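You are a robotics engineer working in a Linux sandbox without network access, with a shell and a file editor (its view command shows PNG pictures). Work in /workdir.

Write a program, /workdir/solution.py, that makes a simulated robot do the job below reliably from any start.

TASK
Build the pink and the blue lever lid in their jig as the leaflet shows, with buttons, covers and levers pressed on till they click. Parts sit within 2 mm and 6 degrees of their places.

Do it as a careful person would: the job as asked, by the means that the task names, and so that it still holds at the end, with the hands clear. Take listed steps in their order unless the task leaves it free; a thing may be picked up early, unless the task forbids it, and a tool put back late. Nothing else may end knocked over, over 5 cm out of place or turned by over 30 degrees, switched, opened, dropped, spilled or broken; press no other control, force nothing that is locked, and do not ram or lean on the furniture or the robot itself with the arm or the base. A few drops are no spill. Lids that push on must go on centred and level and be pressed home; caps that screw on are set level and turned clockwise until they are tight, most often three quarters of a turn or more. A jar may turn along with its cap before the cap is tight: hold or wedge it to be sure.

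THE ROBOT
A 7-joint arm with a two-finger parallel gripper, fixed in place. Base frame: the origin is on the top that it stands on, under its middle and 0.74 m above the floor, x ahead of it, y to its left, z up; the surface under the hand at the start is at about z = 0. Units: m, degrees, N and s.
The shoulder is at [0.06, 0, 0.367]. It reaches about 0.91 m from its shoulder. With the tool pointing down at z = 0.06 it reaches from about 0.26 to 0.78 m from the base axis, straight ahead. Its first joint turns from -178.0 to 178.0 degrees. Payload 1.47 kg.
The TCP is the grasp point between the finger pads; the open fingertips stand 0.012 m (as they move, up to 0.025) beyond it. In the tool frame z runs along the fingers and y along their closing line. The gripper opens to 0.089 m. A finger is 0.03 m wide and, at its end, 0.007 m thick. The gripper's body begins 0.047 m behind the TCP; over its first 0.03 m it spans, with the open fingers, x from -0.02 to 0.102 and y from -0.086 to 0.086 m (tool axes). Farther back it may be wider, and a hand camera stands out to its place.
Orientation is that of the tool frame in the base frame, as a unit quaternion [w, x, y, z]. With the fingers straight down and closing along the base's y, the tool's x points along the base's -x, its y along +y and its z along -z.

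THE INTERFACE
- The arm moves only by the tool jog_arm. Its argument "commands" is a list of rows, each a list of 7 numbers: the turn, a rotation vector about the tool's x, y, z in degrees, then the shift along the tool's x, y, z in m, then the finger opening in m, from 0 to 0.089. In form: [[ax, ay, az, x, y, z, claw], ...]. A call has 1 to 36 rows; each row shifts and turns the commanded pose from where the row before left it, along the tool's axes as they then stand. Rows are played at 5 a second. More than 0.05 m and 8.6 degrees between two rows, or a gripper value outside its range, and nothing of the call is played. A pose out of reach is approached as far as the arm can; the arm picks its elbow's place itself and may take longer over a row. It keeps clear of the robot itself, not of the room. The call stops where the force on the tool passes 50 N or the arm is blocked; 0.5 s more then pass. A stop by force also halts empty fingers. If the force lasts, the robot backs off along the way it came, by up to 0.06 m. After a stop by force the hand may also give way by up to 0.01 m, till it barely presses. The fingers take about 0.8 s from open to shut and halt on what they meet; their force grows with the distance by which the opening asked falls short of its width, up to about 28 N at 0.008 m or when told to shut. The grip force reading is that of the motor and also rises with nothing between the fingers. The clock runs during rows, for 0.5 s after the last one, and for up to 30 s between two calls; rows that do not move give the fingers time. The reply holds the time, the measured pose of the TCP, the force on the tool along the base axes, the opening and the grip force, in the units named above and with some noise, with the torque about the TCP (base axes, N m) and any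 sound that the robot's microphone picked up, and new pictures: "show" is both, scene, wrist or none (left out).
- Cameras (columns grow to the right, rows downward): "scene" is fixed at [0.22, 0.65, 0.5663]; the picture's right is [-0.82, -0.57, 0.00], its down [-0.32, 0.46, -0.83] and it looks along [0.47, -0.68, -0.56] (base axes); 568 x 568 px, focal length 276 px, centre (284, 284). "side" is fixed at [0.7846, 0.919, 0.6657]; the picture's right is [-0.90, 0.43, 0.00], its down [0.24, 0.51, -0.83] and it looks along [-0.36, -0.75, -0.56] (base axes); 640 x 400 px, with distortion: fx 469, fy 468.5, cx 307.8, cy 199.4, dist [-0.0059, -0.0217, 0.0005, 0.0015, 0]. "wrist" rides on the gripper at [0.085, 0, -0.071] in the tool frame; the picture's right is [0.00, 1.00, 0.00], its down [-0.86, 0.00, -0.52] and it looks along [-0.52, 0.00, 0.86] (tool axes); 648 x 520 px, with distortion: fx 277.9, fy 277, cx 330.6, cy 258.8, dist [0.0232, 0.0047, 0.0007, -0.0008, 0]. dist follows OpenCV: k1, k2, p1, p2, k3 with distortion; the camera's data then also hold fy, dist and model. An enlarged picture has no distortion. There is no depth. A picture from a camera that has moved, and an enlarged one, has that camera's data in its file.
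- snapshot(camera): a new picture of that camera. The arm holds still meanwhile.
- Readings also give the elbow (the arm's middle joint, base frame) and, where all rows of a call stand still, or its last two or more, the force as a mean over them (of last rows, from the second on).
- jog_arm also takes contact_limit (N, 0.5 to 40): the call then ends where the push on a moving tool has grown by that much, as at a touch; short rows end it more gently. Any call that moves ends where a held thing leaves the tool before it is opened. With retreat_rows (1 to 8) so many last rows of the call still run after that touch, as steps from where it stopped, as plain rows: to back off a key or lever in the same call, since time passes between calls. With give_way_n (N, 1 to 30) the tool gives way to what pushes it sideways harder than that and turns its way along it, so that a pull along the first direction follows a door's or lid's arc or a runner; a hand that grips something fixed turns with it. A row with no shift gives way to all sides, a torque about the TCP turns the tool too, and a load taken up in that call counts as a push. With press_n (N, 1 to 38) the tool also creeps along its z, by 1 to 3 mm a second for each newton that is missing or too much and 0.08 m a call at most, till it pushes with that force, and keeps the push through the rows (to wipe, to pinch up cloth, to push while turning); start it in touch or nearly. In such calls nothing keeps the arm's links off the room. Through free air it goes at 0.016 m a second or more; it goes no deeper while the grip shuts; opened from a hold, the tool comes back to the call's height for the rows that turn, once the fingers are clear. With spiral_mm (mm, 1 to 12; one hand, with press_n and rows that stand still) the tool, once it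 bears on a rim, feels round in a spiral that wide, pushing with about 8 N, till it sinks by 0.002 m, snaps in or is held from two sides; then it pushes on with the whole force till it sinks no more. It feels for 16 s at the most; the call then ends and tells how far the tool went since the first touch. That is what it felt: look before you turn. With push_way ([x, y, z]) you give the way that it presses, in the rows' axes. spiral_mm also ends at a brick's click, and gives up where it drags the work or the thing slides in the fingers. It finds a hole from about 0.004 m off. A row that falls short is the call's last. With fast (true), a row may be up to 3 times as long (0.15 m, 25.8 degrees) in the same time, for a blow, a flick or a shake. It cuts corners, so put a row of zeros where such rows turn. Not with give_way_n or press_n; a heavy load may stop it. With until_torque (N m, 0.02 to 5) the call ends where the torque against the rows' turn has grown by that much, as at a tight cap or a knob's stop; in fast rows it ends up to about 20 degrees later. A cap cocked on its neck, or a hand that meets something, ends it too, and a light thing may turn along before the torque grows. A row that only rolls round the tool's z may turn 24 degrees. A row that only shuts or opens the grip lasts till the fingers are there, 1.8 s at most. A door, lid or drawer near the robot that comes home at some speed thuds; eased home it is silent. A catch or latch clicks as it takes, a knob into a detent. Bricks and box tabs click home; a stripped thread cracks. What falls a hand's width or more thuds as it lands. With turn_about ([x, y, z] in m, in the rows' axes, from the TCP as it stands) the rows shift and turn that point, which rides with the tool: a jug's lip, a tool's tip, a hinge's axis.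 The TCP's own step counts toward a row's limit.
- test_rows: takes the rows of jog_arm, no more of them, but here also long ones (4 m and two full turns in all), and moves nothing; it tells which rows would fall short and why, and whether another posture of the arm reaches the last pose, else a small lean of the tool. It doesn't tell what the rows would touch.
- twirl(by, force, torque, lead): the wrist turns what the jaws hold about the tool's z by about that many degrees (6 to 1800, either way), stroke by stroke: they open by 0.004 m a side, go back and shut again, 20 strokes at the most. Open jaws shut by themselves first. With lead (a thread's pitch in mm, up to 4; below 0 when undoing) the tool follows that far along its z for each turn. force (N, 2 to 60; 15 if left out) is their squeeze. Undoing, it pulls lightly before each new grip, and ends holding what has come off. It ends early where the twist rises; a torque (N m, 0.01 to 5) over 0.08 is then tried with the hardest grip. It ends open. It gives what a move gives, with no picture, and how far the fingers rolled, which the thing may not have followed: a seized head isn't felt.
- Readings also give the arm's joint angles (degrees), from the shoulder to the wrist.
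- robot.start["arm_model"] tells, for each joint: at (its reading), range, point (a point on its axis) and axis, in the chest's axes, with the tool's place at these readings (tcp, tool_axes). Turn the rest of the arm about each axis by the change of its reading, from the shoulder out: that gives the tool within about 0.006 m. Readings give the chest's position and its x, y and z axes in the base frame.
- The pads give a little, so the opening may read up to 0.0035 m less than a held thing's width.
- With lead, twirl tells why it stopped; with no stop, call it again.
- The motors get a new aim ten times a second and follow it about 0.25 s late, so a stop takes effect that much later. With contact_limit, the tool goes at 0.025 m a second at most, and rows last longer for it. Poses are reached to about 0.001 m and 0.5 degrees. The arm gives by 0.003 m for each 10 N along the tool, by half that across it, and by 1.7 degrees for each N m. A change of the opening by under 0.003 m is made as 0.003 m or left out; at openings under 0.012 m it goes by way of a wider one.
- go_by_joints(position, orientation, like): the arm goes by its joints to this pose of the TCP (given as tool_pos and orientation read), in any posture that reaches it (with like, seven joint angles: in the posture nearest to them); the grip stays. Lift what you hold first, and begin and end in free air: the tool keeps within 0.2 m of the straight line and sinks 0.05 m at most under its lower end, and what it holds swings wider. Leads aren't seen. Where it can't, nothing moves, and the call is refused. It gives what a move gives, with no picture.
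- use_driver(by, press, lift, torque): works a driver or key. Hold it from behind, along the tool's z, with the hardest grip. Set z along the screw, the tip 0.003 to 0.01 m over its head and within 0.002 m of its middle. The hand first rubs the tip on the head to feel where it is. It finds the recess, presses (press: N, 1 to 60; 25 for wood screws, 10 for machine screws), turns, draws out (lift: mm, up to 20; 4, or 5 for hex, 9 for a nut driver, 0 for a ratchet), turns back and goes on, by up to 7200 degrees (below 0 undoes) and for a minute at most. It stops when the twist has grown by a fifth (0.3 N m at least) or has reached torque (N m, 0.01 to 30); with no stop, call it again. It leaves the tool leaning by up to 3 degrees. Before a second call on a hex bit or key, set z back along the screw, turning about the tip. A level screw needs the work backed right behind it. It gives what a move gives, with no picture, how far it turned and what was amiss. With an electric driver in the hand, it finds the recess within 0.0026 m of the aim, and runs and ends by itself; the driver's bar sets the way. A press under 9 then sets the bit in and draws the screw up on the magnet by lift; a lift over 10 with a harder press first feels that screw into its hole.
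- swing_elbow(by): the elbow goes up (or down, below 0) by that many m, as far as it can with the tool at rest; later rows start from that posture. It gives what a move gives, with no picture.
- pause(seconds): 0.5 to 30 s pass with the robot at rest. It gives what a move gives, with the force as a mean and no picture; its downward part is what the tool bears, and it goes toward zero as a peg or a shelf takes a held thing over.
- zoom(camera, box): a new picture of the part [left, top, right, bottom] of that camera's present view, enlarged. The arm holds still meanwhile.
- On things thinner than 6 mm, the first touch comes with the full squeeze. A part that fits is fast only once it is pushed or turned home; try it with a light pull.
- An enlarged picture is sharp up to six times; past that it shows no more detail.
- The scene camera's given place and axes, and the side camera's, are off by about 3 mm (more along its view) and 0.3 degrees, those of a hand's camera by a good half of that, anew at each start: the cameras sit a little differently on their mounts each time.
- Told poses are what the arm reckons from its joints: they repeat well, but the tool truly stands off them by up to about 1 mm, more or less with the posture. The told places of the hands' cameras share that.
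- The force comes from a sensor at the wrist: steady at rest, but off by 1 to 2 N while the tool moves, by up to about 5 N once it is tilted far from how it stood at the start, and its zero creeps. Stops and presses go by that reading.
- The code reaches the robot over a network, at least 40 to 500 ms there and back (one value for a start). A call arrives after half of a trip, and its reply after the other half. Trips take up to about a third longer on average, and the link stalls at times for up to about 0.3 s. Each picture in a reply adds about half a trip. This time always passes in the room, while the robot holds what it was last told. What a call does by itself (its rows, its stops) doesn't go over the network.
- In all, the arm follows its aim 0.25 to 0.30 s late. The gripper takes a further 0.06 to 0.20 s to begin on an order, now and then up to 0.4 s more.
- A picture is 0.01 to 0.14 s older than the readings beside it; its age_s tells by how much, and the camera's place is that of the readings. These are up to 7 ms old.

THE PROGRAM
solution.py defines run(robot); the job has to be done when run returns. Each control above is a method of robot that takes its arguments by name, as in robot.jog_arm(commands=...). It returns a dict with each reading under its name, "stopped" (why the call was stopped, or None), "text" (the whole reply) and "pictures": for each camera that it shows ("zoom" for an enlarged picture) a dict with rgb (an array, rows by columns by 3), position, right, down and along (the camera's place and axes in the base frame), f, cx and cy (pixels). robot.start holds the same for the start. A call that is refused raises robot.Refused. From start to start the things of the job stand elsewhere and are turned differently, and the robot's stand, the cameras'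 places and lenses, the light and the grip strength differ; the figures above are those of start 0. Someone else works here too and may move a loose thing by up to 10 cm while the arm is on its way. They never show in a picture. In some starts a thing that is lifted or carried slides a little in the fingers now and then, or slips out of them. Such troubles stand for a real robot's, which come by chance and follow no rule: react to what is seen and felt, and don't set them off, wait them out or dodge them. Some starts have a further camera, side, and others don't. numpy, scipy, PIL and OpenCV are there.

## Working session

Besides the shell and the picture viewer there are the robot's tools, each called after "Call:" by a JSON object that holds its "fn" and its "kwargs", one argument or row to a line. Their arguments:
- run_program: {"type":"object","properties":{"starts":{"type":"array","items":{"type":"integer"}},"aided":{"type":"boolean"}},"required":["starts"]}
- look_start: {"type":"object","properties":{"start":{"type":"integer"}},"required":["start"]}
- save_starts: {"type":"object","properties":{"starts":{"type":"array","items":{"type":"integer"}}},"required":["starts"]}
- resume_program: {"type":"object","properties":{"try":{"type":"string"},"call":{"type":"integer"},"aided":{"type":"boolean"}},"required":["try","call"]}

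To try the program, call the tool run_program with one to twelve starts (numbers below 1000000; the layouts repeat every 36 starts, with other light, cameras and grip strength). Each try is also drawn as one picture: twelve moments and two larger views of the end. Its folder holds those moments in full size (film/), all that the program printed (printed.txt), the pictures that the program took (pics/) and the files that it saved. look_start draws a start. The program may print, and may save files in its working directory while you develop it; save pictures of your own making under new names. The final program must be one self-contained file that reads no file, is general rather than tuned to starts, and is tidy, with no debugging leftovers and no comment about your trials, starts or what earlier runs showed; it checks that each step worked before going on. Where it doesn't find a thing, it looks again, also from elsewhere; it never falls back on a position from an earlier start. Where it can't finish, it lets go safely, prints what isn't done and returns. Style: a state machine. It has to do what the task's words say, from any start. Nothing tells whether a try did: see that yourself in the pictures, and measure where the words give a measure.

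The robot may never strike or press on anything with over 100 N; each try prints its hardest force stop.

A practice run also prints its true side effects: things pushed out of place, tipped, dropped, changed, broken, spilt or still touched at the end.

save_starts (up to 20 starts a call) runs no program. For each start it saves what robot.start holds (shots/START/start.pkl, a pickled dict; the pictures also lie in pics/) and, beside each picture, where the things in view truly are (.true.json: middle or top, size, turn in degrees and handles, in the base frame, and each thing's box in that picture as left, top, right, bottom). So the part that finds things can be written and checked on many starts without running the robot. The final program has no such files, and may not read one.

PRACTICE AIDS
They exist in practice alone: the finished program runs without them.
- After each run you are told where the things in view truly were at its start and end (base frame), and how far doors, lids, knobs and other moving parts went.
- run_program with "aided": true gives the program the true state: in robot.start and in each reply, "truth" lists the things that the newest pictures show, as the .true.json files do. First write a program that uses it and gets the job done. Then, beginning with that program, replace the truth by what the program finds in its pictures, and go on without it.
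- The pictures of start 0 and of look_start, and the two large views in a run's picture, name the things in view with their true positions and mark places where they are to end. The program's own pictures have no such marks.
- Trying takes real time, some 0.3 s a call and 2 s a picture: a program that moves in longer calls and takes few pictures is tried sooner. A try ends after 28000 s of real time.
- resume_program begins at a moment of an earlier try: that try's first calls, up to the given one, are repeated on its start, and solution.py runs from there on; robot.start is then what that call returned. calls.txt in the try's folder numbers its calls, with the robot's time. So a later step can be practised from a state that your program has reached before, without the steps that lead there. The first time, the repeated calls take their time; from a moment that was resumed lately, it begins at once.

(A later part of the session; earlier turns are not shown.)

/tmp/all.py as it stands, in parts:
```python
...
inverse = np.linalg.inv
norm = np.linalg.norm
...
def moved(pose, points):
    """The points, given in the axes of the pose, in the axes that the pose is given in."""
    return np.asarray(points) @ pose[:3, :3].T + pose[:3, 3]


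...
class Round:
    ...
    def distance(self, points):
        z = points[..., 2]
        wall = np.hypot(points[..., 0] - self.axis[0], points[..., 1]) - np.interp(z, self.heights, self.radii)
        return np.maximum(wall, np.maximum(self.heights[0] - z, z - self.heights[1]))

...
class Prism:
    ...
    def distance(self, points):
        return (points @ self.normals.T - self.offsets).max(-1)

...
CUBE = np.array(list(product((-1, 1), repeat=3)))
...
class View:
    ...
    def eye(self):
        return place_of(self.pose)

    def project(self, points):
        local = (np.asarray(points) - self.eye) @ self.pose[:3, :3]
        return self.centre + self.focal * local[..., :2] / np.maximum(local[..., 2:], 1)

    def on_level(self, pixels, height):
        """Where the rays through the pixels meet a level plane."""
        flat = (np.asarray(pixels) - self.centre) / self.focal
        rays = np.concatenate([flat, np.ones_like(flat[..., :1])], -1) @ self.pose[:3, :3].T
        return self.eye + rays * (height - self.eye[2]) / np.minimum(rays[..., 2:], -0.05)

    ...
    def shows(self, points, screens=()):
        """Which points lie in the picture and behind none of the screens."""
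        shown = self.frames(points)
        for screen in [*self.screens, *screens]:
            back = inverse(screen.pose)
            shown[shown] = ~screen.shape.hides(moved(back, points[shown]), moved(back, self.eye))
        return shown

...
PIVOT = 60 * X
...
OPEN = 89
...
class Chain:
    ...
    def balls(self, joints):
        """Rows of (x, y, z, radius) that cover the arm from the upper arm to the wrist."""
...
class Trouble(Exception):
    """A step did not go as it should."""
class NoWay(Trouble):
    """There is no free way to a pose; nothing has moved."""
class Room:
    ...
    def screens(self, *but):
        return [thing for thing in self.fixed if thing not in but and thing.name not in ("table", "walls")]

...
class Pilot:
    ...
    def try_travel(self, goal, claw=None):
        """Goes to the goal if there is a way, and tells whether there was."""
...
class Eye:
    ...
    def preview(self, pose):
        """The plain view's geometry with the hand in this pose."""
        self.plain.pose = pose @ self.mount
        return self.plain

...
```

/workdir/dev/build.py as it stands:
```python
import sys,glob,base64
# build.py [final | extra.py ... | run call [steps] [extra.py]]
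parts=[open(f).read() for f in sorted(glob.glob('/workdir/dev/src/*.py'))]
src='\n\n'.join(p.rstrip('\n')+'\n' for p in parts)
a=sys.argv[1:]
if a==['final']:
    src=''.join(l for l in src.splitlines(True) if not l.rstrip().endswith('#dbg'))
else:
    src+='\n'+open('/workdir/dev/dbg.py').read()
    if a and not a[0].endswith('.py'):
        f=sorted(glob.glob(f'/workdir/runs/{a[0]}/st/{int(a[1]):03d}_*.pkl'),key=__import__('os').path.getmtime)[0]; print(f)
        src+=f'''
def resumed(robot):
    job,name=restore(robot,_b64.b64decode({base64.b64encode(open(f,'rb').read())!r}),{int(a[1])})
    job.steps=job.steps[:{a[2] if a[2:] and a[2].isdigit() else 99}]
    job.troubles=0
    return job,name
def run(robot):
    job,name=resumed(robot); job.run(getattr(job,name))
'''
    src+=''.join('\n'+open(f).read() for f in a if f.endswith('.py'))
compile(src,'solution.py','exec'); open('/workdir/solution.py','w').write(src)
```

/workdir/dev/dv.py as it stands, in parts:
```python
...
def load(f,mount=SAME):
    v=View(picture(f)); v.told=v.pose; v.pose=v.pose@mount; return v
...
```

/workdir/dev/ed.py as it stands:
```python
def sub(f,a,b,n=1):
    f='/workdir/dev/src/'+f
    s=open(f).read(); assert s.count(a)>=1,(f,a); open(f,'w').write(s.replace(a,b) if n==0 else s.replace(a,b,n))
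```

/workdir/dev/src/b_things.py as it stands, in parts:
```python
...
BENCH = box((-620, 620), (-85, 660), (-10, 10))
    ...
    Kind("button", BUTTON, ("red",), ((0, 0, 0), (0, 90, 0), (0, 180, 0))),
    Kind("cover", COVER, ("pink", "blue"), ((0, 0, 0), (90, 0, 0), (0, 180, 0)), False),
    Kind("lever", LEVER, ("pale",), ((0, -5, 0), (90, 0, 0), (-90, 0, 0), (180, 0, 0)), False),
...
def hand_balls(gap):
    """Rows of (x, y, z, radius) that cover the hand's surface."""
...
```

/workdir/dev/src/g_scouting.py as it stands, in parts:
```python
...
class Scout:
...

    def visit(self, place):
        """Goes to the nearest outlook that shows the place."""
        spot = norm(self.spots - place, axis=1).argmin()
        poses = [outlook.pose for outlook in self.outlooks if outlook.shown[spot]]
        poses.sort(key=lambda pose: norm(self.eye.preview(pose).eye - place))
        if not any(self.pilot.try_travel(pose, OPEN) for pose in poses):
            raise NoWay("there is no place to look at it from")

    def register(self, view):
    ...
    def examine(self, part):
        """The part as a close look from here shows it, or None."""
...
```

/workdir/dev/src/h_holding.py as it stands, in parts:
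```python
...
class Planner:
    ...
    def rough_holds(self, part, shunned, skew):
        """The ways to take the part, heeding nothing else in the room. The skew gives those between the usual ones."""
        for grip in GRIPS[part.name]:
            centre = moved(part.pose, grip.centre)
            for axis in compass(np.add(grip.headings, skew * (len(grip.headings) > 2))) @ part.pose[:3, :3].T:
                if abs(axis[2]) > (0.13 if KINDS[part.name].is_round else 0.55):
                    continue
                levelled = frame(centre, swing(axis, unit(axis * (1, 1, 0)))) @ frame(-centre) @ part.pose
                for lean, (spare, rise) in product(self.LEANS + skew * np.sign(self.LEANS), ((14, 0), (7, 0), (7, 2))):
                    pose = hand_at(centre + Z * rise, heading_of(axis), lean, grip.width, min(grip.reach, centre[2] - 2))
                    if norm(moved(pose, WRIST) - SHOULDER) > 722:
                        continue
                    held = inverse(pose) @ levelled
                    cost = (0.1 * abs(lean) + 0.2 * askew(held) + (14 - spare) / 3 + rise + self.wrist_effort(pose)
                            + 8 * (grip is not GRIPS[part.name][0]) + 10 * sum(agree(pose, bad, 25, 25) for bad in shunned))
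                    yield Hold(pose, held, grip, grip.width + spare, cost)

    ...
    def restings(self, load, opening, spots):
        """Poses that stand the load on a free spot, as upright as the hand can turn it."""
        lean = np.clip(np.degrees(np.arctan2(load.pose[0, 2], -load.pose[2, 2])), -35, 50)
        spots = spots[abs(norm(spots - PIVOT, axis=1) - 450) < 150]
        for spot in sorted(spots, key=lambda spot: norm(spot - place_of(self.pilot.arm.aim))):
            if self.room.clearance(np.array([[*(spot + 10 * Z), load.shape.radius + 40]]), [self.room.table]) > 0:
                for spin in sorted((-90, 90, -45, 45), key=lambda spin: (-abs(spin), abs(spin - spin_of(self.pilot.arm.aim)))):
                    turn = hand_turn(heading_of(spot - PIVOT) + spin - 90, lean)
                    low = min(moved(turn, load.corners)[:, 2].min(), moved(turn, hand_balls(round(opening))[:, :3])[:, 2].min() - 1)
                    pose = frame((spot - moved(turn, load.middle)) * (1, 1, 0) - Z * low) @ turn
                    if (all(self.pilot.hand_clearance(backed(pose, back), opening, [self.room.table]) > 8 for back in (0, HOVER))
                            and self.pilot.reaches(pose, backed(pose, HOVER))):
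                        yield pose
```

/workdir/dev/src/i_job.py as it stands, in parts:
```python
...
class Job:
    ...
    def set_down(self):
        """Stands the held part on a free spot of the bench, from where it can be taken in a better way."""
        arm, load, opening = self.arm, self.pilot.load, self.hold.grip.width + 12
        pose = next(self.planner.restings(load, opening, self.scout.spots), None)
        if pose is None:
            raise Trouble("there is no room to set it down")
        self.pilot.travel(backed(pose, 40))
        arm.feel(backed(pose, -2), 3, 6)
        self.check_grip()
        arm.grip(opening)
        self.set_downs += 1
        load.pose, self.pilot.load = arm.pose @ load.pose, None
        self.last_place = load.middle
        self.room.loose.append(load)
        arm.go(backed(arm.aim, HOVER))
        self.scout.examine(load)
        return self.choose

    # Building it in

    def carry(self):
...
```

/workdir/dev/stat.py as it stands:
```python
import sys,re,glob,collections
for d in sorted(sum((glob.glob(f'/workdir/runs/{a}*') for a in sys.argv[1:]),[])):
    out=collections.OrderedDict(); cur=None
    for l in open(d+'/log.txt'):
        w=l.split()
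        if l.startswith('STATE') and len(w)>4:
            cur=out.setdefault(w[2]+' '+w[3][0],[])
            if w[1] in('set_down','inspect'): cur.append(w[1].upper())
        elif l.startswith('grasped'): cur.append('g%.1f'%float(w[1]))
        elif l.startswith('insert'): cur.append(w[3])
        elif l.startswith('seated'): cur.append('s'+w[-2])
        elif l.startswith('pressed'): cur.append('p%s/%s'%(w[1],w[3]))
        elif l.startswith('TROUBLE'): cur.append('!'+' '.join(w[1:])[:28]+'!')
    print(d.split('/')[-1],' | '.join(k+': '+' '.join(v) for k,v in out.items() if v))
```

View /tmp/a.png

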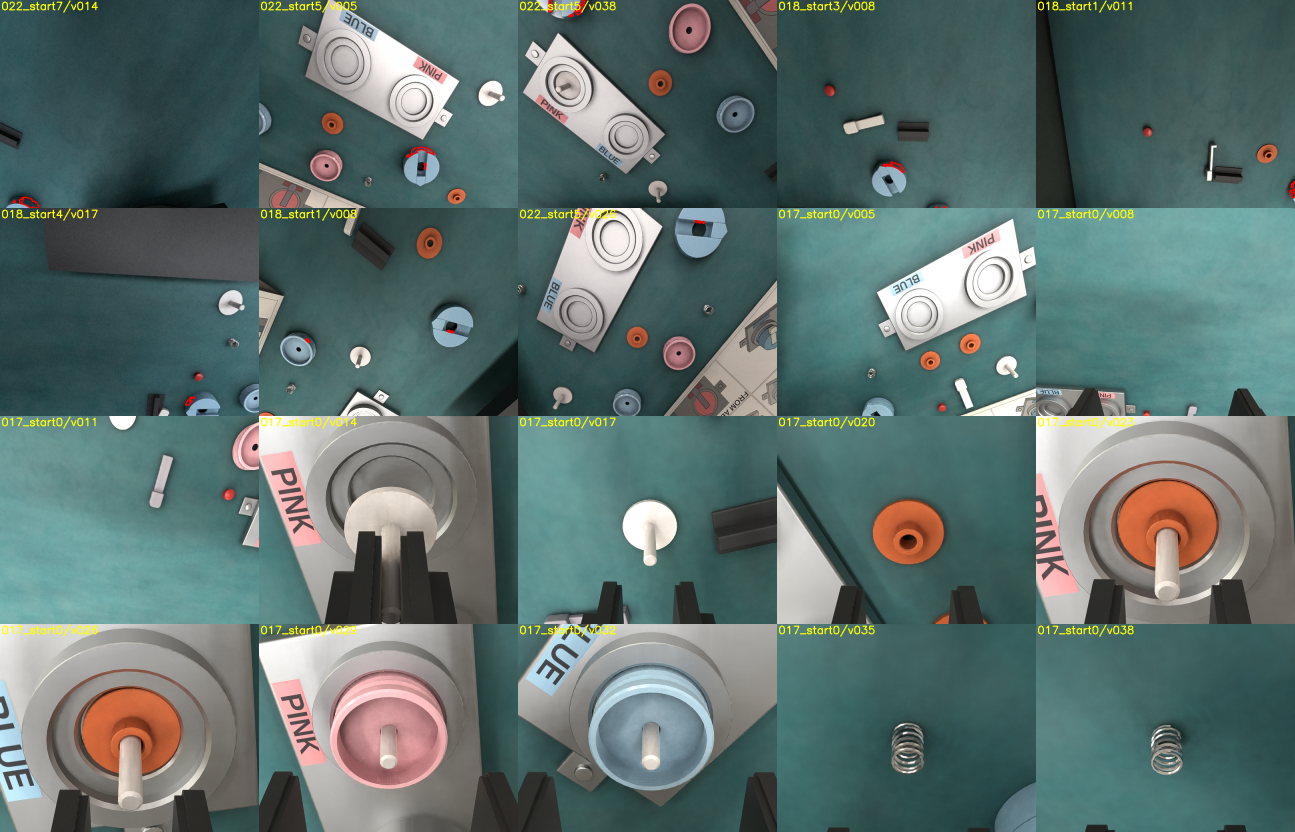

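```bash
cd /workdir/dev; python3 - <<'EOF'
from ed import sub
sub('g_scouting.py','''    def visit(self, place):
        """Goes to the nearest outlook that shows the place."""
        spot = norm(self.spots - place, axis=1).argmin()
        poses = [outlook.pose for outlook in self.outlooks if outlook.shown[spot]]
        poses.sort(key=lambda pose: norm(self.eye.preview(pose).eye - place))
        if not any(self.pilot.try_travel(pose, OPEN) for pose in poses):
            raise NoWay("there is no place to look at it from")
''','''    def visit(self, part):
        """Goes to a near outlook that shows as much as may be of the part against the bench."""
        def drawback(pose):
            view = self.eye.preview(pose)
            behind = moved(inverse(self.leaflet.pose), view.on_level(view.project(points), 0))
            shown = view.shows(points, self.room.screens()) & (BENCH.distance(behind) < 0)
            return norm(view.eye - part.middle) - 600 * shown.mean()
        points = moved(part.pose, part.shape.bounds.corners) + 8 * CUBE * (1, 1, 0)
        near = norm(self.spots - part.middle, axis=1).argsort()[:4]
        poses = [outlook.pose for outlook in self.outlooks if outlook.shown[near].any()]
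        if not any(self.pilot.try_travel(pose, OPEN) for pose in sorted(poses, key=drawback)):
            self.room.loose.remove(part)
            raise NoWay("there is no place to look at it from")
''')
sub('b_things.py','''((0, 0, 0), (90, 0, 0), (0, 180, 0)), False),''','''((0, 0, 0), (0, -90, 0), (0, 180, 0)), False),''')
sub('h_holding.py','''product(self.LEANS + skew * np.sign(self.LEANS), (''','''product(np.minimum(self.LEANS + skew * np.sign(self.LEANS), 57), (''')
sub('h_holding.py','''        lean = np.clip(np.degrees(np.arctan2(load.pose[0, 2], -load.pose[2, 2])), -35, 50)
''','''        upright = np.degrees(np.arctan2(load.pose[0, 2], -load.pose[2, 2]))
        lean = np.clip(upright, -50 if upright < -85 else -33, 55)
''')
sub('h_holding.py','''moved(turn, hand_balls(round(opening))[:, :3])[:, 2].min() - 1)''','''(moved(turn, balls[:, :3])[:, 2] - balls[:, 3]).min() - 1)''')
sub('h_holding.py','''        spots = spots[abs(norm(spots - PIVOT, axis=1) - 450) < 150]
''','''        spots, balls = spots[abs(norm(spots - PIVOT, axis=1) - 450) < 150], hand_balls(round(opening))
''')
sub('i_job.py','''        self.scout.examine(load)
        return self.choose
''','''        self.scout.examine(load)
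        if self.set_downs > 4:
            raise Trouble("it cannot be taken in a way that leads to its seat")
        return self.choose
''')
EOF
grep -n "def restings" -A18 src/h_holding.py; python3 build.py
```

```text
147:    def restings(self, load, opening, spots):
148-        """Poses that stand the load on a free spot, as upright as the hand can turn it."""
149-        upright = np.degrees(np.arctan2(load.pose[0, 2], -load.pose[2, 2]))
150-        lean = np.clip(upright, -50 if upright < -85 else -33, 55)
151-        spots, balls = spots[abs(norm(spots - PIVOT, axis=1) - 450) < 150], hand_balls(round(opening))
152-        for spot in sorted(spots, key=lambda spot: norm(spot - place_of(self.pilot.arm.aim))):
153-            if self.room.clearance(np.array([[*(spot + 10 * Z), load.shape.radius + 40]]), [self.room.table]) > 0:
154-                for spin in sorted((-90, 90, -45, 45), key=lambda spin: (-abs(spin), abs(spin - spin_of(self.pilot.arm.aim)))):
155-                    turn = hand_turn(heading_of(spot - PIVOT) + spin - 90, lean)
156-                    low = min(moved(turn, load.corners)[:, 2].min(), (moved(turn, balls[:, :3])[:, 2] - balls[:, 3]).min() - 1)
157-                    pose = frame((spot - moved(turn, load.middle)) * (1, 1, 0) - Z * low) @ turn
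158-                    if (all(self.pilot.hand_clearance(backed(pose, back), opening, [self.room.table]) > 8 for back in (0, HOVER))
159-                            and self.pilot.reaches(pose, backed(pose, HOVER))):
160-                        yield pose
```

```bash
cd /workdir/dev; wc -l src/*.py ../solution.py; ls ../runs | tail -20
```

```text
   209 src/a_geometry.py
   118 src/b_things.py
   231 src/c_vision.py
   207 src/d_arm.py
   180 src/e_finding.py
   147 src/f_moving.py
   129 src/g_scouting.py
   160 src/h_holding.py
   405 src/i_job.py
  1843 ../solution.py
  3629 total
015_start10
016_start0
016_start10
016_start13
016_start2
016_start3
016_start4
017_start0
017_start2
018_start0
018_start1
018_start2
018_start3
018_start4
018_start5
019_start0
020_start0
021_start4
022_start5
022_start7
```

Call:
{"fn": "run_program", "kwargs": {
  "starts": [1,3,7,6]
}}

```text
start 1: the program ran to its end; ended at 754 s after 539 calls; force stops 0; side effects: none; picture: runs/023_start1/film.png
truly, at the start (base frame, m): lid valve middle [0.403, 0.577, 0.023], turned 159.0 degrees; valve seal middle [0.423, 0.427, 0.006], turned 51.0 degrees; lid stopper middle [0.341, 0.461, 0.012], turned -25.0 degrees; valve spring middle [0.442, 0.711, 0.008], turned -91.0 degrees; lid valve middle [0.34, 0.203, 0.023], turned 123.0 degrees; valve seal middle [0.347, 0.012, 0.006], turned -146.0 degrees; lid stopper middle [0.43, 0.247, 0.012], turned 110.0 degrees; valve spring middle [0.412, 0.328, 0.008], turned -145.0 degrees; valve button middle [0.32, 0.601, 0.006], turned -166.0 degrees; lid cover middle [0.142, 0.633, 0.014], turned 80.0 degrees; lid lever middle [0.238, 0.539, 0.005], turned 115.0 degrees; valve button middle [0.556, -0.01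, 0.006], turned 136.0 degrees; lid cover middle [0.254, 0.075, 0.014], turned 21.0 degrees; lid lever middle [0.444, 0.035, 0.008], turned -83.0 degrees; leaflet middle [0.578, 0.398, 0.133], turned -90.0 degrees
truly, at the end (base frame, m): lid valve middle [0.265, 0.306, 0.035], turned 158.0 degrees; valve seal middle [0.265, 0.416, 0.022], turned 66.0 degrees; lid stopper middle [0.265, 0.416, 0.032], turned -23.0 degrees; valve spring middle [0.265, 0.306, 0.041], turned -175.0 degrees; lid valve middle [0.265, 0.416, 0.035], turned 156.0 degrees; valve seal middle [0.265, 0.306, 0.022], turned -89.0 degrees; lid stopper middle [0.265, 0.306, 0.032], turned 130.0 degrees; valve spring middle [0.265, 0.416, 0.041], turned -128.0 degrees; valve button middle [0.265, 0.416, 0.056], turned -164.0 degrees; lid cover middle [0.267, 0.416, 0.052], turned 0.0 degrees; lid lever middle [0.246, 0.416, 0.063], turned 0.0 degrees; valve button middle [0.265, 0.306, 0.056], turned -163.0 degrees; lid cover middle [0.263, 0.306, 0.052], turned -180.0 degrees; lid lever middle [0.252, 0.302, 0.074], turned 7.0 degrees; leaflet middle [0.578, 0.398, 0.133], turned -90.0 degrees
lever of the blue lid: it is no longer where it was
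lever of the blue lid: the hand cannot get at it
lever of the blue lid: the hand cannot get at it
lever of the blue lid: it is no longer where it was
lever of the blue lid: it is no longer where it was
lever of the blue lid: it slipped out of the fingers
lever of the blue lid: the arm stopped in row 2: the held thing left the tool; the commanded pose is now the measured one
Not done: lever of the blue lid

start 3: the program ran to its end; ended at 662 s after 457 calls; force stops 0; side effects: none; picture: runs/023_start3/film.png
truly, at the start (base frame, m): lid valve middle [0.654, 0.371, 0.023], turned -8.0 degrees; valve seal middle [0.522, 0.195, 0.006], turned 137.0 degrees; lid stopper middle [0.564, 0.04, 0.012], turned 2.0 degrees; valve spring middle [0.622, 0.14, 0.008], turned -156.0 degrees; lid valve middle [0.509, -0.031, 0.023], turned 104.0 degrees; valve seal middle [0.438, -0.169, 0.006], turned 13.0 degrees; lid stopper middle [0.374, -0.123, 0.012], turned -46.0 degrees; valve spring middle [0.279, 0.043, 0.008], turned -74.0 degrees; valve button middle [0.845, 0.064, 0.006], turned 88.0 degrees; lid cover middle [0.558, 0.307, 0.014], turned -76.0 degrees; lid lever middle [0.734, 0.212, 0.005], turned -3.0 degrees; valve button middle [0.341, -0.414, 0.006], turned -177.0 degrees; lid cover middle [0.381, -0.253, 0.014], turned -109.0 degrees; lid lever middle [0.343, -0.347, 0.005], turned 150.0 degrees; leaflet middle [0.679, -0.141, 0.133], turned -136.0 degrees
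truly, at the end (base frame, m): lid valve middle [0.368, -0.007, 0.035], turned -44.0 degrees; valve seal middle [0.446, 0.071, 0.022], turned 117.0 degrees; lid stopper middle [0.446, 0.071, 0.032], turned 4.0 degrees; valve spring middle [0.368, -0.007, 0.041], turned -176.0 degrees; lid valve middle [0.446, 0.071, 0.035], turned 120.0 degrees; valve seal middle [0.368, -0.007, 0.022], turned 36.0 degrees; lid stopper middle [0.369, -0.007, 0.032], turned -21.0 degrees; valve spring middle [0.446, 0.071, 0.041], turned -75.0 degrees; valve button middle [0.446, 0.071, 0.056], turned 52.0 degrees; lid cover middle [0.448, 0.07, 0.052], turned -45.0 degrees; lid lever middle [0.432, 0.085, 0.063], turned -45.0 degrees; valve button middle [0.368, -0.007, 0.056], turned -121.0 degrees; lid cover middle [0.37, -0.008, 0.052], turned -45.0 degrees; lid lever middle [0.355, 0.007, 0.063], turned -45.0 degrees; leaflet middle [0.679, -0.141, 0.133], turned -136.0 degrees
Both lids are built.

start 7: the program ran to its end; ended at 926 s after 515 calls; force stops 0; side effects: none; picture: runs/023_start7/film.png
truly, at the start (base frame, m): lid valve middle [0.373, 0.147, 0.023], turned 64.0 degrees; valve seal middle [0.583, 0.342, 0.006], turned 141.0 degrees; lid stopper middle [0.522, 0.074, 0.012], turned 179.0 degrees; valve spring middle [0.467, 0.3, 0.008], turned -32.0 degrees; lid valve middle [0.373, -0.132, 0.023], turned -71.0 degrees; valve seal middle [0.308, -0.433, 0.006], turned -81.0 degrees; lid stopper middle [0.428, -0.035, 0.012], turned 8.0 degrees; valve spring middle [0.324, -0.19, 0.008], turned 166.0 degrees; valve button middle [0.436, 0.106, 0.006], turned -81.0 degrees; lid cover middle [0.732, 0.007, 0.014], turned -169.0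 degrees; lid lever middle [0.666, 0.171, 0.005], turned -121.0 degrees; valve button middle [0.189, -0.051, 0.006], turned 112.0 degrees; lid cover middle [0.234, -0.171, 0.014], turned -46.0 degrees; lid lever middle [0.273, -0.328, 0.005], turned 79.0 degrees
truly, at the end (base frame, m): lid valve middle [0.262, -0.043, 0.035], turned 83.0 degrees; valve seal middle [0.261, -0.043, 0.022], turned 143.0 degrees; lid stopper middle [0.339, 0.036, 0.032], turned 173.0 degrees; valve spring middle [0.262, -0.043, 0.041], turned -125.0 degrees; lid valve middle [0.339, 0.036, 0.035], turned -39.0 degrees; valve seal middle [0.34, 0.036, 0.022], turned -17.0 degrees; lid stopper middle [0.262, -0.043, 0.032], turned 2.0 degrees; valve spring middle [0.339, 0.036, 0.041], turned -151.0 degrees; valve button middle [0.262, -0.043, 0.056], turned -99.0 degrees; lid cover middle [0.341, 0.035, 0.052], turned -45.0 degrees; lid lever middle [0.325, 0.05, 0.063], turned -45.0 degrees; valve button middle [0.339, 0.036, 0.056], turned -13.0 degrees; lid cover middle [0.263, -0.045, 0.052], turned -45.0 degrees; lid lever middle [0.248, -0.029, 0.063], turned -45.0 degrees; leaflet middle [0.522, -0.225, 0.133], turned -135.0 degrees
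valve of the blue lid: it is no longer where it was
Both lids are built.

start 6: the program ran to its end; ended at 794 s after 450 calls; force stops 0; side effects: none; picture: runs/023_start6/film.png
truly, at the start (base frame, m): lid valve middle [0.579, 0.233, 0.023], turned -22.0 degrees; valve seal middle [0.436, 0.236, 0.006], turned -145.0 degrees; lid stopper middle [0.522, 0.026, 0.012], turned -147.0 degrees; valve spring middle [0.579, 0.159, 0.008], turned -153.0 degrees; lid valve middle [0.314, -0.232, 0.023], turned -59.0 degrees; valve seal middle [0.239, -0.059, 0.006], turned -128.0 degrees; lid stopper middle [0.377, -0.321, 0.012], turned -161.0 degrees; valve spring middle [0.356, -0.168, 0.008], turned -123.0 degrees; valve button middle [0.734, 0.11, 0.006], turned -35.0 degrees; lid cover middle [0.484, 0.35, 0.014], turned -76.0 degrees; lid lever middle [0.695, 0.256, 0.005], turned 108.0 degrees; valve button middle [0.38, -0.131, 0.006], turned 77.0 degrees; lid cover middle [0.43, -0.045, 0.014], turned 110.0 degrees; lid lever middle [0.272, -0.198, 0.006], turned -139.0 degrees; leaflet middle [0.604, -0.105, 0.133], turned -135.0 degrees
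truly, at the end (base frame, m): lid valve middle [0.41, 0.107, 0.035], turned -26.0 degrees; valve seal middle [0.411, 0.106, 0.022], turned -164.0 degrees; lid stopper middle [0.41, 0.107, 0.032], turned -140.0 degrees; valve spring middle [0.411, 0.107, 0.041], turned -169.0 degrees; lid valve middle [0.332, 0.029, 0.035], turned -16.0 degrees; valve seal middle [0.332, 0.029, 0.022], turned -105.0 degrees; lid stopper middle [0.333, 0.029, 0.032], turned -106.0 degrees; valve spring middle [0.333, 0.029, 0.041], turned -88.0 degrees; valve button middle [0.332, 0.029, 0.056], turned -37.0 degrees; lid cover middle [0.412, 0.105, 0.052], turned -45.0 degrees; lid lever middle [0.396, 0.121, 0.063], turned -45.0 degrees; valve button middle [0.41, 0.107, 0.056], turned 111.0 degrees; lid cover middle [0.334, 0.028, 0.052], turned -45.0 degrees; lid lever middle [0.319, 0.043, 0.063], turned -45.0 degrees; leaflet middle [0.604, -0.105, 0.133], turned -135.0 degrees
Both lids are built.
```

```bash
cd /workdir/dev; python3 stat.py 023 | cut -c1-220 | head -80
```

```text
023_start1 valve p: g6.8 12.2 s0.75 | valve b: g6.8 11.9 s0.77 | seal p: g12.3 16.7 s0.65 | seal b: g14.1 16.1 s0.60 | stopper p: g50.3 19.7 s0.56 | stopper b: g50.7 19.2 s0.57 | spring p: g12.3 40.1 s0.56 | spring b: g1
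023_start3 valve p: g6.8 12.6 s0.64 | valve b: g6.8 11.6 s0.61 | seal p: g11.9 16.4 s0.61 | seal b: g13.7 15.8 s0.60 | stopper p: g50.8 19.4 s0.54 | stopper b: g50.4 19.3 s0.53 | spring p: g13.0 38.8 s0.52 | spring b: g1
023_start6 valve p: g6.6 12.8 s0.63 | valve b: g6.6 12.6 s0.68 | seal p: g12.3 16.2 s0.67 | seal b: g13.3 16.1 s0.63 | stopper p: g50.0 19.7 s0.60 | stopper b: g50.4 19.7 s0.55 | spring p: g12.3 40.1 s0.57 | spring b: g1
023_start7 valve p: g6.7 12.6 s0.69 | valve b: !it is no longer where it was! g6.7 12.4 s0.60 | seal p: g12.5 16.7 s0.57 | seal b: g13.6 16.5 s0.58 | stopper p: g50.8 19.9 s0.48 | stopper b: g49.9 44.6 44.7 45.4 18.7 s0.
```

```bash
cd /workdir/dev; cat src/i_job.py
```

```text
# --------------------------------------------------------------------- job

# The heights are those of the part's origin over the bench: where it sits in the end, where it is looked at in the
# hand, where it is still free, the most that counts as in, and the lowest that the hand takes it. The part is lined up
# with its base, and tried with one shift after another. A part that clicks is pressed at a point of its top.
Stage = namedtuple("Stage", "part base seat hover free inside lowest force shifts pressed_at")
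ROUND_ABOUT = [0 * X, 0 * X, *1.2 * compass(np.arange(0, 720, 144))]
SIDE_TO_SIDE = [(x, y, 0) for y in (0, 0, 0.6, -0.6, 1.1, -1.1) for x in (-0.5, -1.2)]
STAGES = (Stage("valve", "jig", 12, 42, 30, 15.5, 9, 6, ROUND_ABOUT, None),
          Stage("seal", "valve", 16.3, 72, 62, 22, 14, 10, ROUND_ABOUT, None),
          Stage("stopper", "jig", 20, 72, 62, 23, 17, 6, ROUND_ABOUT, None),
          Stage("spring", "stopper", 33.3, 72, 64, 45, 39, 4, ROUND_ABOUT[:2], None),
          Stage("button", "stopper", 50, 72, 62, 54, 47, 5, ROUND_ABOUT, (0, 0, 11)),
          Stage("cover", "stopper", 38.5, 72, 52, 42, 36, 6, ROUND_ABOUT, (0, 0, 26.8)),
          Stage("lever", "cover", 61.2, 84, 74, 63.8, 59, 2, SIDE_TO_SIDE, (29, 0, 3.6)))
HOOK = np.array([31, 0, -3])
NESTS = {"pink": 55, "blue": -55}
LEVER_SHIFT = -20.1


class Job:
    """The state machine. Each state does its share and gives the next state, or raises a Trouble."""
    PATIENCE = 7

    def __init__(self, robot):
        self.robot = robot
        self.arm, self.room = Arm(robot), Room()
        self.pilot, self.eye = Pilot(self.arm, self.room), Eye(robot, self.arm)
        self.planner = Planner(self.pilot)
        self.steps = list(product(STAGES, NESTS))
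        self.built = {colour: {} for colour in NESTS}
        self.scout = self.jig = self.part = self.hold = self.last_place = None
        self.direct = False
        self.troubles = self.attempts = self.set_downs = self.clicks_before = 0
        self.shunned = []

    def run(self, state):
        while state:
            note('STATE', state.__name__, *((self.stage.part, self.colour) if self.steps else ()), '%.0f s' % (_tm.time() - _T0), 'call', self.robot.n)  #dbg
            snap(self, state)  #dbg
            try:
                state = state()
            except (Trouble, self.robot.Refused) as trouble:
                print(f"{self.step_name}: {trouble}")
                note('TROUBLE', trouble)  #dbg
                self.troubles += 1
                state = self.recover if self.troubles < self.PATIENCE else self.give_up

    # What the present step is about

    @property
    def stage(self):
        return self.steps[0][0]

    @property
    def colour(self):
        return self.steps[0][1]

    @property
    def step_name(self):
        return f"{self.stage.part} of the {self.colour} lid" if self.steps else "last look"

    @property
    def base(self):
        return self.built[self.colour].get(self.stage.base, self.jig)

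    def seat(self):
        """Where the part belongs. The nest's x is the way of the cover's pointer, away from the labels."""
        nest = self.jig.pose @ frame(X * NESTS[self.colour], Z * -90)
        place = place_of(nest if self.base is self.jig else self.base.pose) * (1, 1, 0) + Z * self.stage.seat
        if self.stage.part == "lever":
            return frame(place, Z * heading_of(self.base.pose[:3, 0])) @ frame(X * LEVER_SHIFT)
        return frame(place, Z * heading_of(nest[:3, 0]))

    def lookalikes(self):
        """The loose things of the kind and colour that the present step needs."""
        return [part for part in self.room.named(self.stage.part) if part.colour == self.colour or part.colour not in NESTS]

    def candidates(self):
        """The well seen parts that would do for the present step. The pink lid has the darker lever."""
        parts = [part for part in self.lookalikes() if part.weight > SURE]
        if self.stage.part == "lever":
            wanted = 2 if self.colour == "pink" else 1
            parts = sorted(parts, key=lambda lever: -lever.weight)[:wanted]
            return [min(parts, key=lambda lever: np.mean(lever.tints))] if len(parts) == wanted else []
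        return sorted(parts, key=lambda part: norm(part.middle - self.jig.middle))

    def goal(self):
        """The part's pose at the end of the hand's way; from there it drops to its seat."""
        return raised(self.seat(), max(0, self.stage.lowest - self.stage.seat))

    def is_holding(self):
        return self.pilot.load is not None and -3.8 < self.arm.gap - self.hold.grip.width < 2

    def check_grip(self):
        if not self.is_holding():
            raise Trouble("it slipped out of the fingers")

    # Getting to know the room

    def find_bench(self):
        found = find_leaflet([View(picture) for picture in self.robot.start["pictures"].values()])
        note('leaflet', show(found.pose), found.support)  #dbg
        leaflet = Thing("leaflet", LEAFLET, found.pose, 8)
        self.room.fixed += [leaflet, Thing("walls", WALLS, found.pose, 10)]
        self.scout = Scout(self.pilot, self.eye, leaflet)
        return self.find_jig

    def find_jig(self):
        """Finds the jig, and from looks at it from several sides also how the camera sits on the hand."""
        self.room.loose = []
        if not self.scout.search(lambda: self.room.named("jig"), self.scout.spots.mean(0)):
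            raise Trouble("the jig is nowhere to be seen")
        jig = max(self.room.loose, key=lambda thing: thing.weight)
        views, side = [], np.sign(spin_of(self.arm.aim)) or 1
        for spin in (side * 110, 0, side * -110):
            azimuth = heading_of(jig.middle - PIVOT)
            poses = [frame(jig.middle + 170 * Z + out * compass(azimuth)) @ hand_turn(azimuth + spin - 90, 0) @ frame(-20 * X)
                     for out in (0, 25, 50, -25)]
            if any(is_roomy(pose) and self.pilot.try_travel(pose, OPEN) for pose in poses):
                views.append(self.eye.look(jig.corners + 8 * CUBE[:, None]))
        if len(views) < 2:
            raise Trouble("there is no place to look at the jig from")
        pose = max((jig.pose, jig.pose @ frame(10 * Y, 180 * Z)), key=lambda pose: label_contrast(pose, views))
        mounts = [view.pose for view in views]
        found = fit(JIG, pose, views, (4, 4, 0, 0, 0, 2), mount_spread=(2, 2, 3, 0.25, 0.25, 0.25))
        note('jig', show(found.pose), found.support, label_contrast(found.pose, views), show(inverse(mounts[0]) @ views[0].pose))  #dbg
        if found.support < 0.3 or label_contrast(found.pose, views) < 0.1:
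            raise Trouble("that is not the jig")
        self.eye.mount = self.eye.mount @ inverse(mounts[0]) @ views[0].pose
        self.jig = Thing("jig", JIG, found.pose, 0.8)
        self.room.fixed.append(self.jig)
        self.room.loose, self.scout.kinds = [], list(KINDS.values())
        return self.survey

    def survey(self):
        self.scout.search()
        return self.choose

    # Taking a part

    def choose(self):
        """Picks the part for this step, or else what is in its way."""
        if not self.candidates():
            self.part = max((part for part in self.lookalikes() if part.weight <= SURE), key=lambda part: part.weight, default=None)
            if self.part:
                return self.inspect
            if not self.scout.search(self.candidates, self.last_place):
                self.troubles += 1
                raise Trouble("it is nowhere to be seen")
        parts = self.candidates()
        if any(self.plan(part) for part in parts):
            return self.approach
        self.part = next((part for part in parts if not part.examined), None)
        if self.part:
            return self.inspect
        if any(self.plan(self.planner.blocker(part)) for part in parts):
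            return self.approach
        self.last_place, self.shunned = parts[0].middle, []
        self.room.loose.remove(parts[0])
        raise Trouble("the hand cannot get at it")

    def plan(self, part):
        """Chooses a hold on the part, and tells whether there is one."""
        if part is None:
            return False
        self.part = part
        goal = self.goal() if part in self.candidates() else None
        self.hold, self.direct = self.planner.plan(part, goal, self.shunned, self.set_downs > 0)
        if self.hold:  #dbg
            note('plan', self.part.name, show(self.part.pose), polar(self.hold.pose), 'open', self.hold.opening, 'cost %.1f' % self.hold.cost, self.direct)  #dbg
        return self.hold is not None

    def inspect(self):
        """Takes a closer look at a part that was badly seen or seems to be out of the hand's reach."""
        self.last_place = self.part.middle
        self.scout.visit(self.part)
        if self.scout.examine(self.part) is None:
            raise Trouble("it is not where it seemed to be")
        return self.choose

    def approach(self):
        """Hovers over the part and looks at it, till the hand stands right for what it sees."""
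        for _ in range(5):
            if not self.pilot.try_travel(backed(self.hold.pose, HOVER), self.hold.opening):
                self.shunned.append(self.hold.pose)
                raise Trouble("there is no free way to it")
            self.last_place = self.part.middle
            part = self.scout.examine(self.part)
            if part is None:
                self.shunned.append(self.hold.pose)
                raise Trouble("it is no longer where it was")
            if not self.plan(part):
                return self.choose
            if agree(self.arm.aim, backed(self.hold.pose, HOVER), 14, 16):
                return self.grasp
        raise Trouble("it looks different from each side")

    def grasp(self):
        arm, hold, part = self.arm, self.hold, self.part
        self.pilot.travel(backed(hold.pose, HOVER), hold.opening)
        if arm.feel(hold.pose, 5, 6) and norm(place_of(arm.pose - hold.pose)) > 1.5:
            self.shunned.append(hold.pose)
            arm.go(backed(arm.aim, HOVER))
            raise Trouble("the fingers met something on their way down")
        arm.grip(0)
        held = inverse(arm.pose) @ hold.pose @ hold.held
        self.pilot.load = replace(part, pose=frame(Y * (hold.held - held)[1, 3]) @ held, examined=False)
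        note('grasped', arm.gap, show(inverse(hold.pose) @ arm.pose))  #dbg
        if not self.is_holding():
            self.pilot.load = None
            self.shunned.append(hold.pose)
            arm.grip(hold.opening)
            arm.go(backed(arm.aim, HOVER))
            raise Trouble("the fingers did not close on it")
        self.room.loose.remove(part)
        self.attempts = 0
        if not arm.go(backed(hold.pose, HOVER)):
            raise Trouble(f"the arm {arm.stopped}")
        return self.carry if self.direct else self.set_down

    def set_down(self):
        """Stands the held part on a free spot of the bench, from where it can be taken in a better way."""
        arm, load, opening = self.arm, self.pilot.load, self.hold.grip.width + 12
        pose = next(self.planner.restings(load, opening, self.scout.spots), None)
        if pose is None:
            raise Trouble("there is no room to set it down")
        self.pilot.travel(backed(pose, 40))
        arm.feel(backed(pose, -2), 3, 6)
        self.check_grip()
        arm.grip(opening)
        self.set_downs += 1
        load.pose, self.pilot.load = arm.pose @ load.pose, None
        self.last_place = load.middle
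        self.room.loose.append(load)
        arm.go(backed(arm.aim, HOVER))
        self.scout.examine(load)
        if self.set_downs > 4:
            raise Trouble("it cannot be taken in a way that leads to its seat")
        return self.choose

    # Building it in

    def carry(self):
        """Brings the part over its seat; the lever to one side of it, where it does not hide the cover."""
        load = self.pilot.load
        seat = self.planner.placing(load.name, load.pose, self.goal())
        if seat is None:
            return self.set_down
        aside = -0.8 * NESTS[self.colour] * self.jig.pose[:3, 0] * (load.name == "lever")
        self.pilot.travel(frame(aside + Z * (self.stage.hover - seat[2, 3])) @ seat @ inverse(load.pose))
        return self.line_up

    def line_up(self):
        """Measures the held part and its base in one picture."""
        arm, load, base = self.arm, self.pilot.load, self.base
        held = replace(load, pose=arm.pose @ load.pose)
        nest = place_of(self.seat()) * (1, 1, 0) + 33 * compass(np.arange(0, 360, 30))
        around = (held.corners + 4 * CUBE[:, None]).reshape(-1, 3)
        under = base.corners if base.name == "cover" else np.vstack([nest + 20 * Z, nest + Z * self.stage.seat])
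        view = self.eye.look(np.vstack([around, under]))
        self.check_grip()
        found = fit_held(held, view, arm.pose, self.hold.grip.centre)
        note('held', (moved(inverse(arm.pose) @ found.pose, self.hold.grip.centre) - moved(load.pose, self.hold.grip.centre)).round(1), turn_of(inverse(arm.pose) @ found.pose @ inverse(load.pose)), '%.2f' % found.support)  #dbg
        if found.support < 0.17:
            raise Trouble("it has shifted in the fingers")
        held.pose, load.pose = found.pose, inverse(arm.pose) @ found.pose
        turn = 2.5 * (base.name == "cover")
        seen = fit(base.shape, base.pose, [view], (0.8, 0.8, 0, 0, 0, turn), [held, *self.room.screens(base)])
        note('base', base.name, (place_of(seen.pose) - place_of(base.pose)).round(1), turn_of(inverse(base.pose) @ seen.pose), '%.2f' % seen.support)  #dbg
        if seen.support > 0.25:
            base.pose = seen.pose
        return self.insert

    def insert(self):
        """Lowers the part by feel. Where it stalls on a rim, it is lined up anew and tried a little to the side."""
        arm, stage, load = self.arm, self.stage, self.pilot.load
        seat = self.seat() @ frame(stage.shifts[self.attempts])
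        if KINDS[load.name].is_round:
            held = arm.pose @ load.pose
            seat = frame(place_of(seat), swing(held[:3, 2], Z)) @ frame(turn=turn_of(held))
        lead, tip = (HOOK, frame(HOOK, 8 * Y) @ frame(-HOOK)) if load.name == "lever" else (0 * Z, SAME)
        start = raised(seat @ tip @ inverse(load.pose), stage.free - stage.seat)
        self.clicks_before = arm.clicks
        if not arm.go(start):
            raise Trouble(f"the arm {arm.stopped}")
        arm.centre(start, 0.4, moved(load.pose, lead))
        if load.name == "lever":
            self.hook_in(load.pose @ inverse(tip) @ inverse(load.pose))
        else:
            self.push_in()
        note('insert', self.attempts, 'height %.1f' % self.height(), 'off', show(inverse(self.seat()) @ arm.pose @ load.pose))  #dbg
        self.check_grip()
        if self.height() < stage.inside:
            return self.release
        arm.go(raised(arm.aim, stage.hover - self.height()))
        self.attempts += 1
        if self.attempts == len(stage.shifts):
            raise Trouble("it does not go in")
        return self.carry

    def height(self, point=(0, 0, 0)):
        """How high this point of the held part is."""
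        return moved(self.arm.pose @ self.pilot.load.pose, point)[2]

    def lower(self, height, point=(0, 0, 0)):
        self.arm.feel(raised(self.arm.aim, height - self.height(point)), self.stage.force)

    def push_in(self):
        stage = self.stage
        self.lower(stage.lowest)
        if self.height() > stage.inside and stage.part != "spring":
            note('rub at %.1f' % self.height())  #dbg
            self.arm.rub(2, 0.8)
            self.lower(stage.lowest)

    def hook_in(self, levelling):
        """Dips the tipped lever's hook into the slot. Laid level from there, the lever turns the slot into line."""
        hooked = self.stage.seat + HOOK[2] + 1
        self.lower(hooked, HOOK)
        note('hook at %.1f' % (self.height(HOOK) - hooked), (moved(inverse(self.seat()) @ self.arm.pose @ self.pilot.load.pose, HOOK) - HOOK).round(1))  #dbg
        if self.height(HOOK) < hooked + 3.5:
            self.arm.feel(self.arm.aim @ levelling, 6, 2)
            self.lower(self.stage.lowest)

    def release(self):
        """Lets go, and sees whether the part sits in its place."""
        arm, load, stage = self.arm, self.pilot.load, self.stage
        arm.grip(self.hold.grip.width + 7)
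        self.pilot.load = None
        arm.go(raised(arm.aim, 50))
        seat = self.seat()
        self.part = Thing(load.name, load.shape, seat, 0.8, load.colour)
        self.last_place = self.part.middle
        view = self.eye.look(self.part.corners + 12 * CUBE[:, None])
        flat = not KINDS[load.name].is_round
        tip = 4 if load.name == "lever" else 0.5
        found = fit(load.shape, seat, [view], (1, 1, 0.5, 0.5, tip, 2 * flat), self.room.screens(), axes=seat)
        note('seated', show(inverse(seat) @ found.pose), '%.2f %d' % found[1:])  #dbg
        if found.support < 0.15:
            raise Trouble("it is not in its place")
        self.part.pose = frame(place_of(found.pose) * (1, 1, 0) + Z * stage.seat, Z * heading_of(found.pose[:3, 0]))
        self.built[self.colour][load.name] = self.part
        self.room.fixed.append(self.part)
        return self.press if stage.pressed_at and arm.clicks == self.clicks_before else self.next_step

    def press(self):
        """Presses with the shut fingers, harder and harder, till the part clicks."""
        arm, part = self.arm, self.part
        touch = self.planner.pressing(part, self.stage.pressed_at)
        self.pilot.travel(raised(touch, 20), 0)
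        arm.centre(touch, 0.8)
        idle = arm.force[2]
        arm.feel(raised(arm.aim, -26), 3)
        for _ in range(16):
            if arm.clicks > self.clicks_before or arm.force[2] - idle > 45 or not arm.play([raised(arm.aim, -1.3)]):
                break
        note('pressed', arm.clicks - self.clicks_before, 'force %.1f' % (arm.force[2] - idle), show(inverse(touch) @ arm.pose)[:3])  #dbg
        arm.go(raised(touch, 35))
        if arm.clicks == self.clicks_before:
            raise Trouble("it did not click")
        return self.next_step

    def next_step(self):
        self.steps.pop(0)
        self.troubles, self.set_downs, self.shunned = 0, 0, []
        return self.choose if self.steps else self.finish

    # Ending, and getting out of trouble

    def finish(self):
        self.pilot.travel(raised(self.arm.aim, 100), OPEN)
        self.eye.look(self.jig.corners + 40 * Z)  #dbg
        print("Both lids are built.")

    def recover(self):
        """Finds out how things stand and goes on from there."""
        arm = self.arm
        arm.rest()
        if self.jig is None:
            return self.find_jig if self.scout else self.find_bench
        if not self.steps:
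            return self.finish
        if self.stage.part in self.built[self.colour]:
            return self.press
        if self.is_holding():
            return self.set_down
        if self.pilot.load:
            self.pilot.load, self.last_place = None, place_of(arm.pose)
        return self.choose

    def give_up(self):
        """Puts down what the hand holds, draws the hand clear and tells what is left."""
        try:
            if self.is_holding():
                self.set_down()
            self.pilot.travel(raised(self.arm.aim, 60))
        except (Trouble, self.robot.Refused) as trouble:
            print(f"Letting go: {trouble}")
        print("Not done:", ", ".join(f"{stage.part} of the {colour} lid" for stage, colour in self.steps))


def run(robot):
    job = Job(robot)
    job.run(job.find_bench)
```

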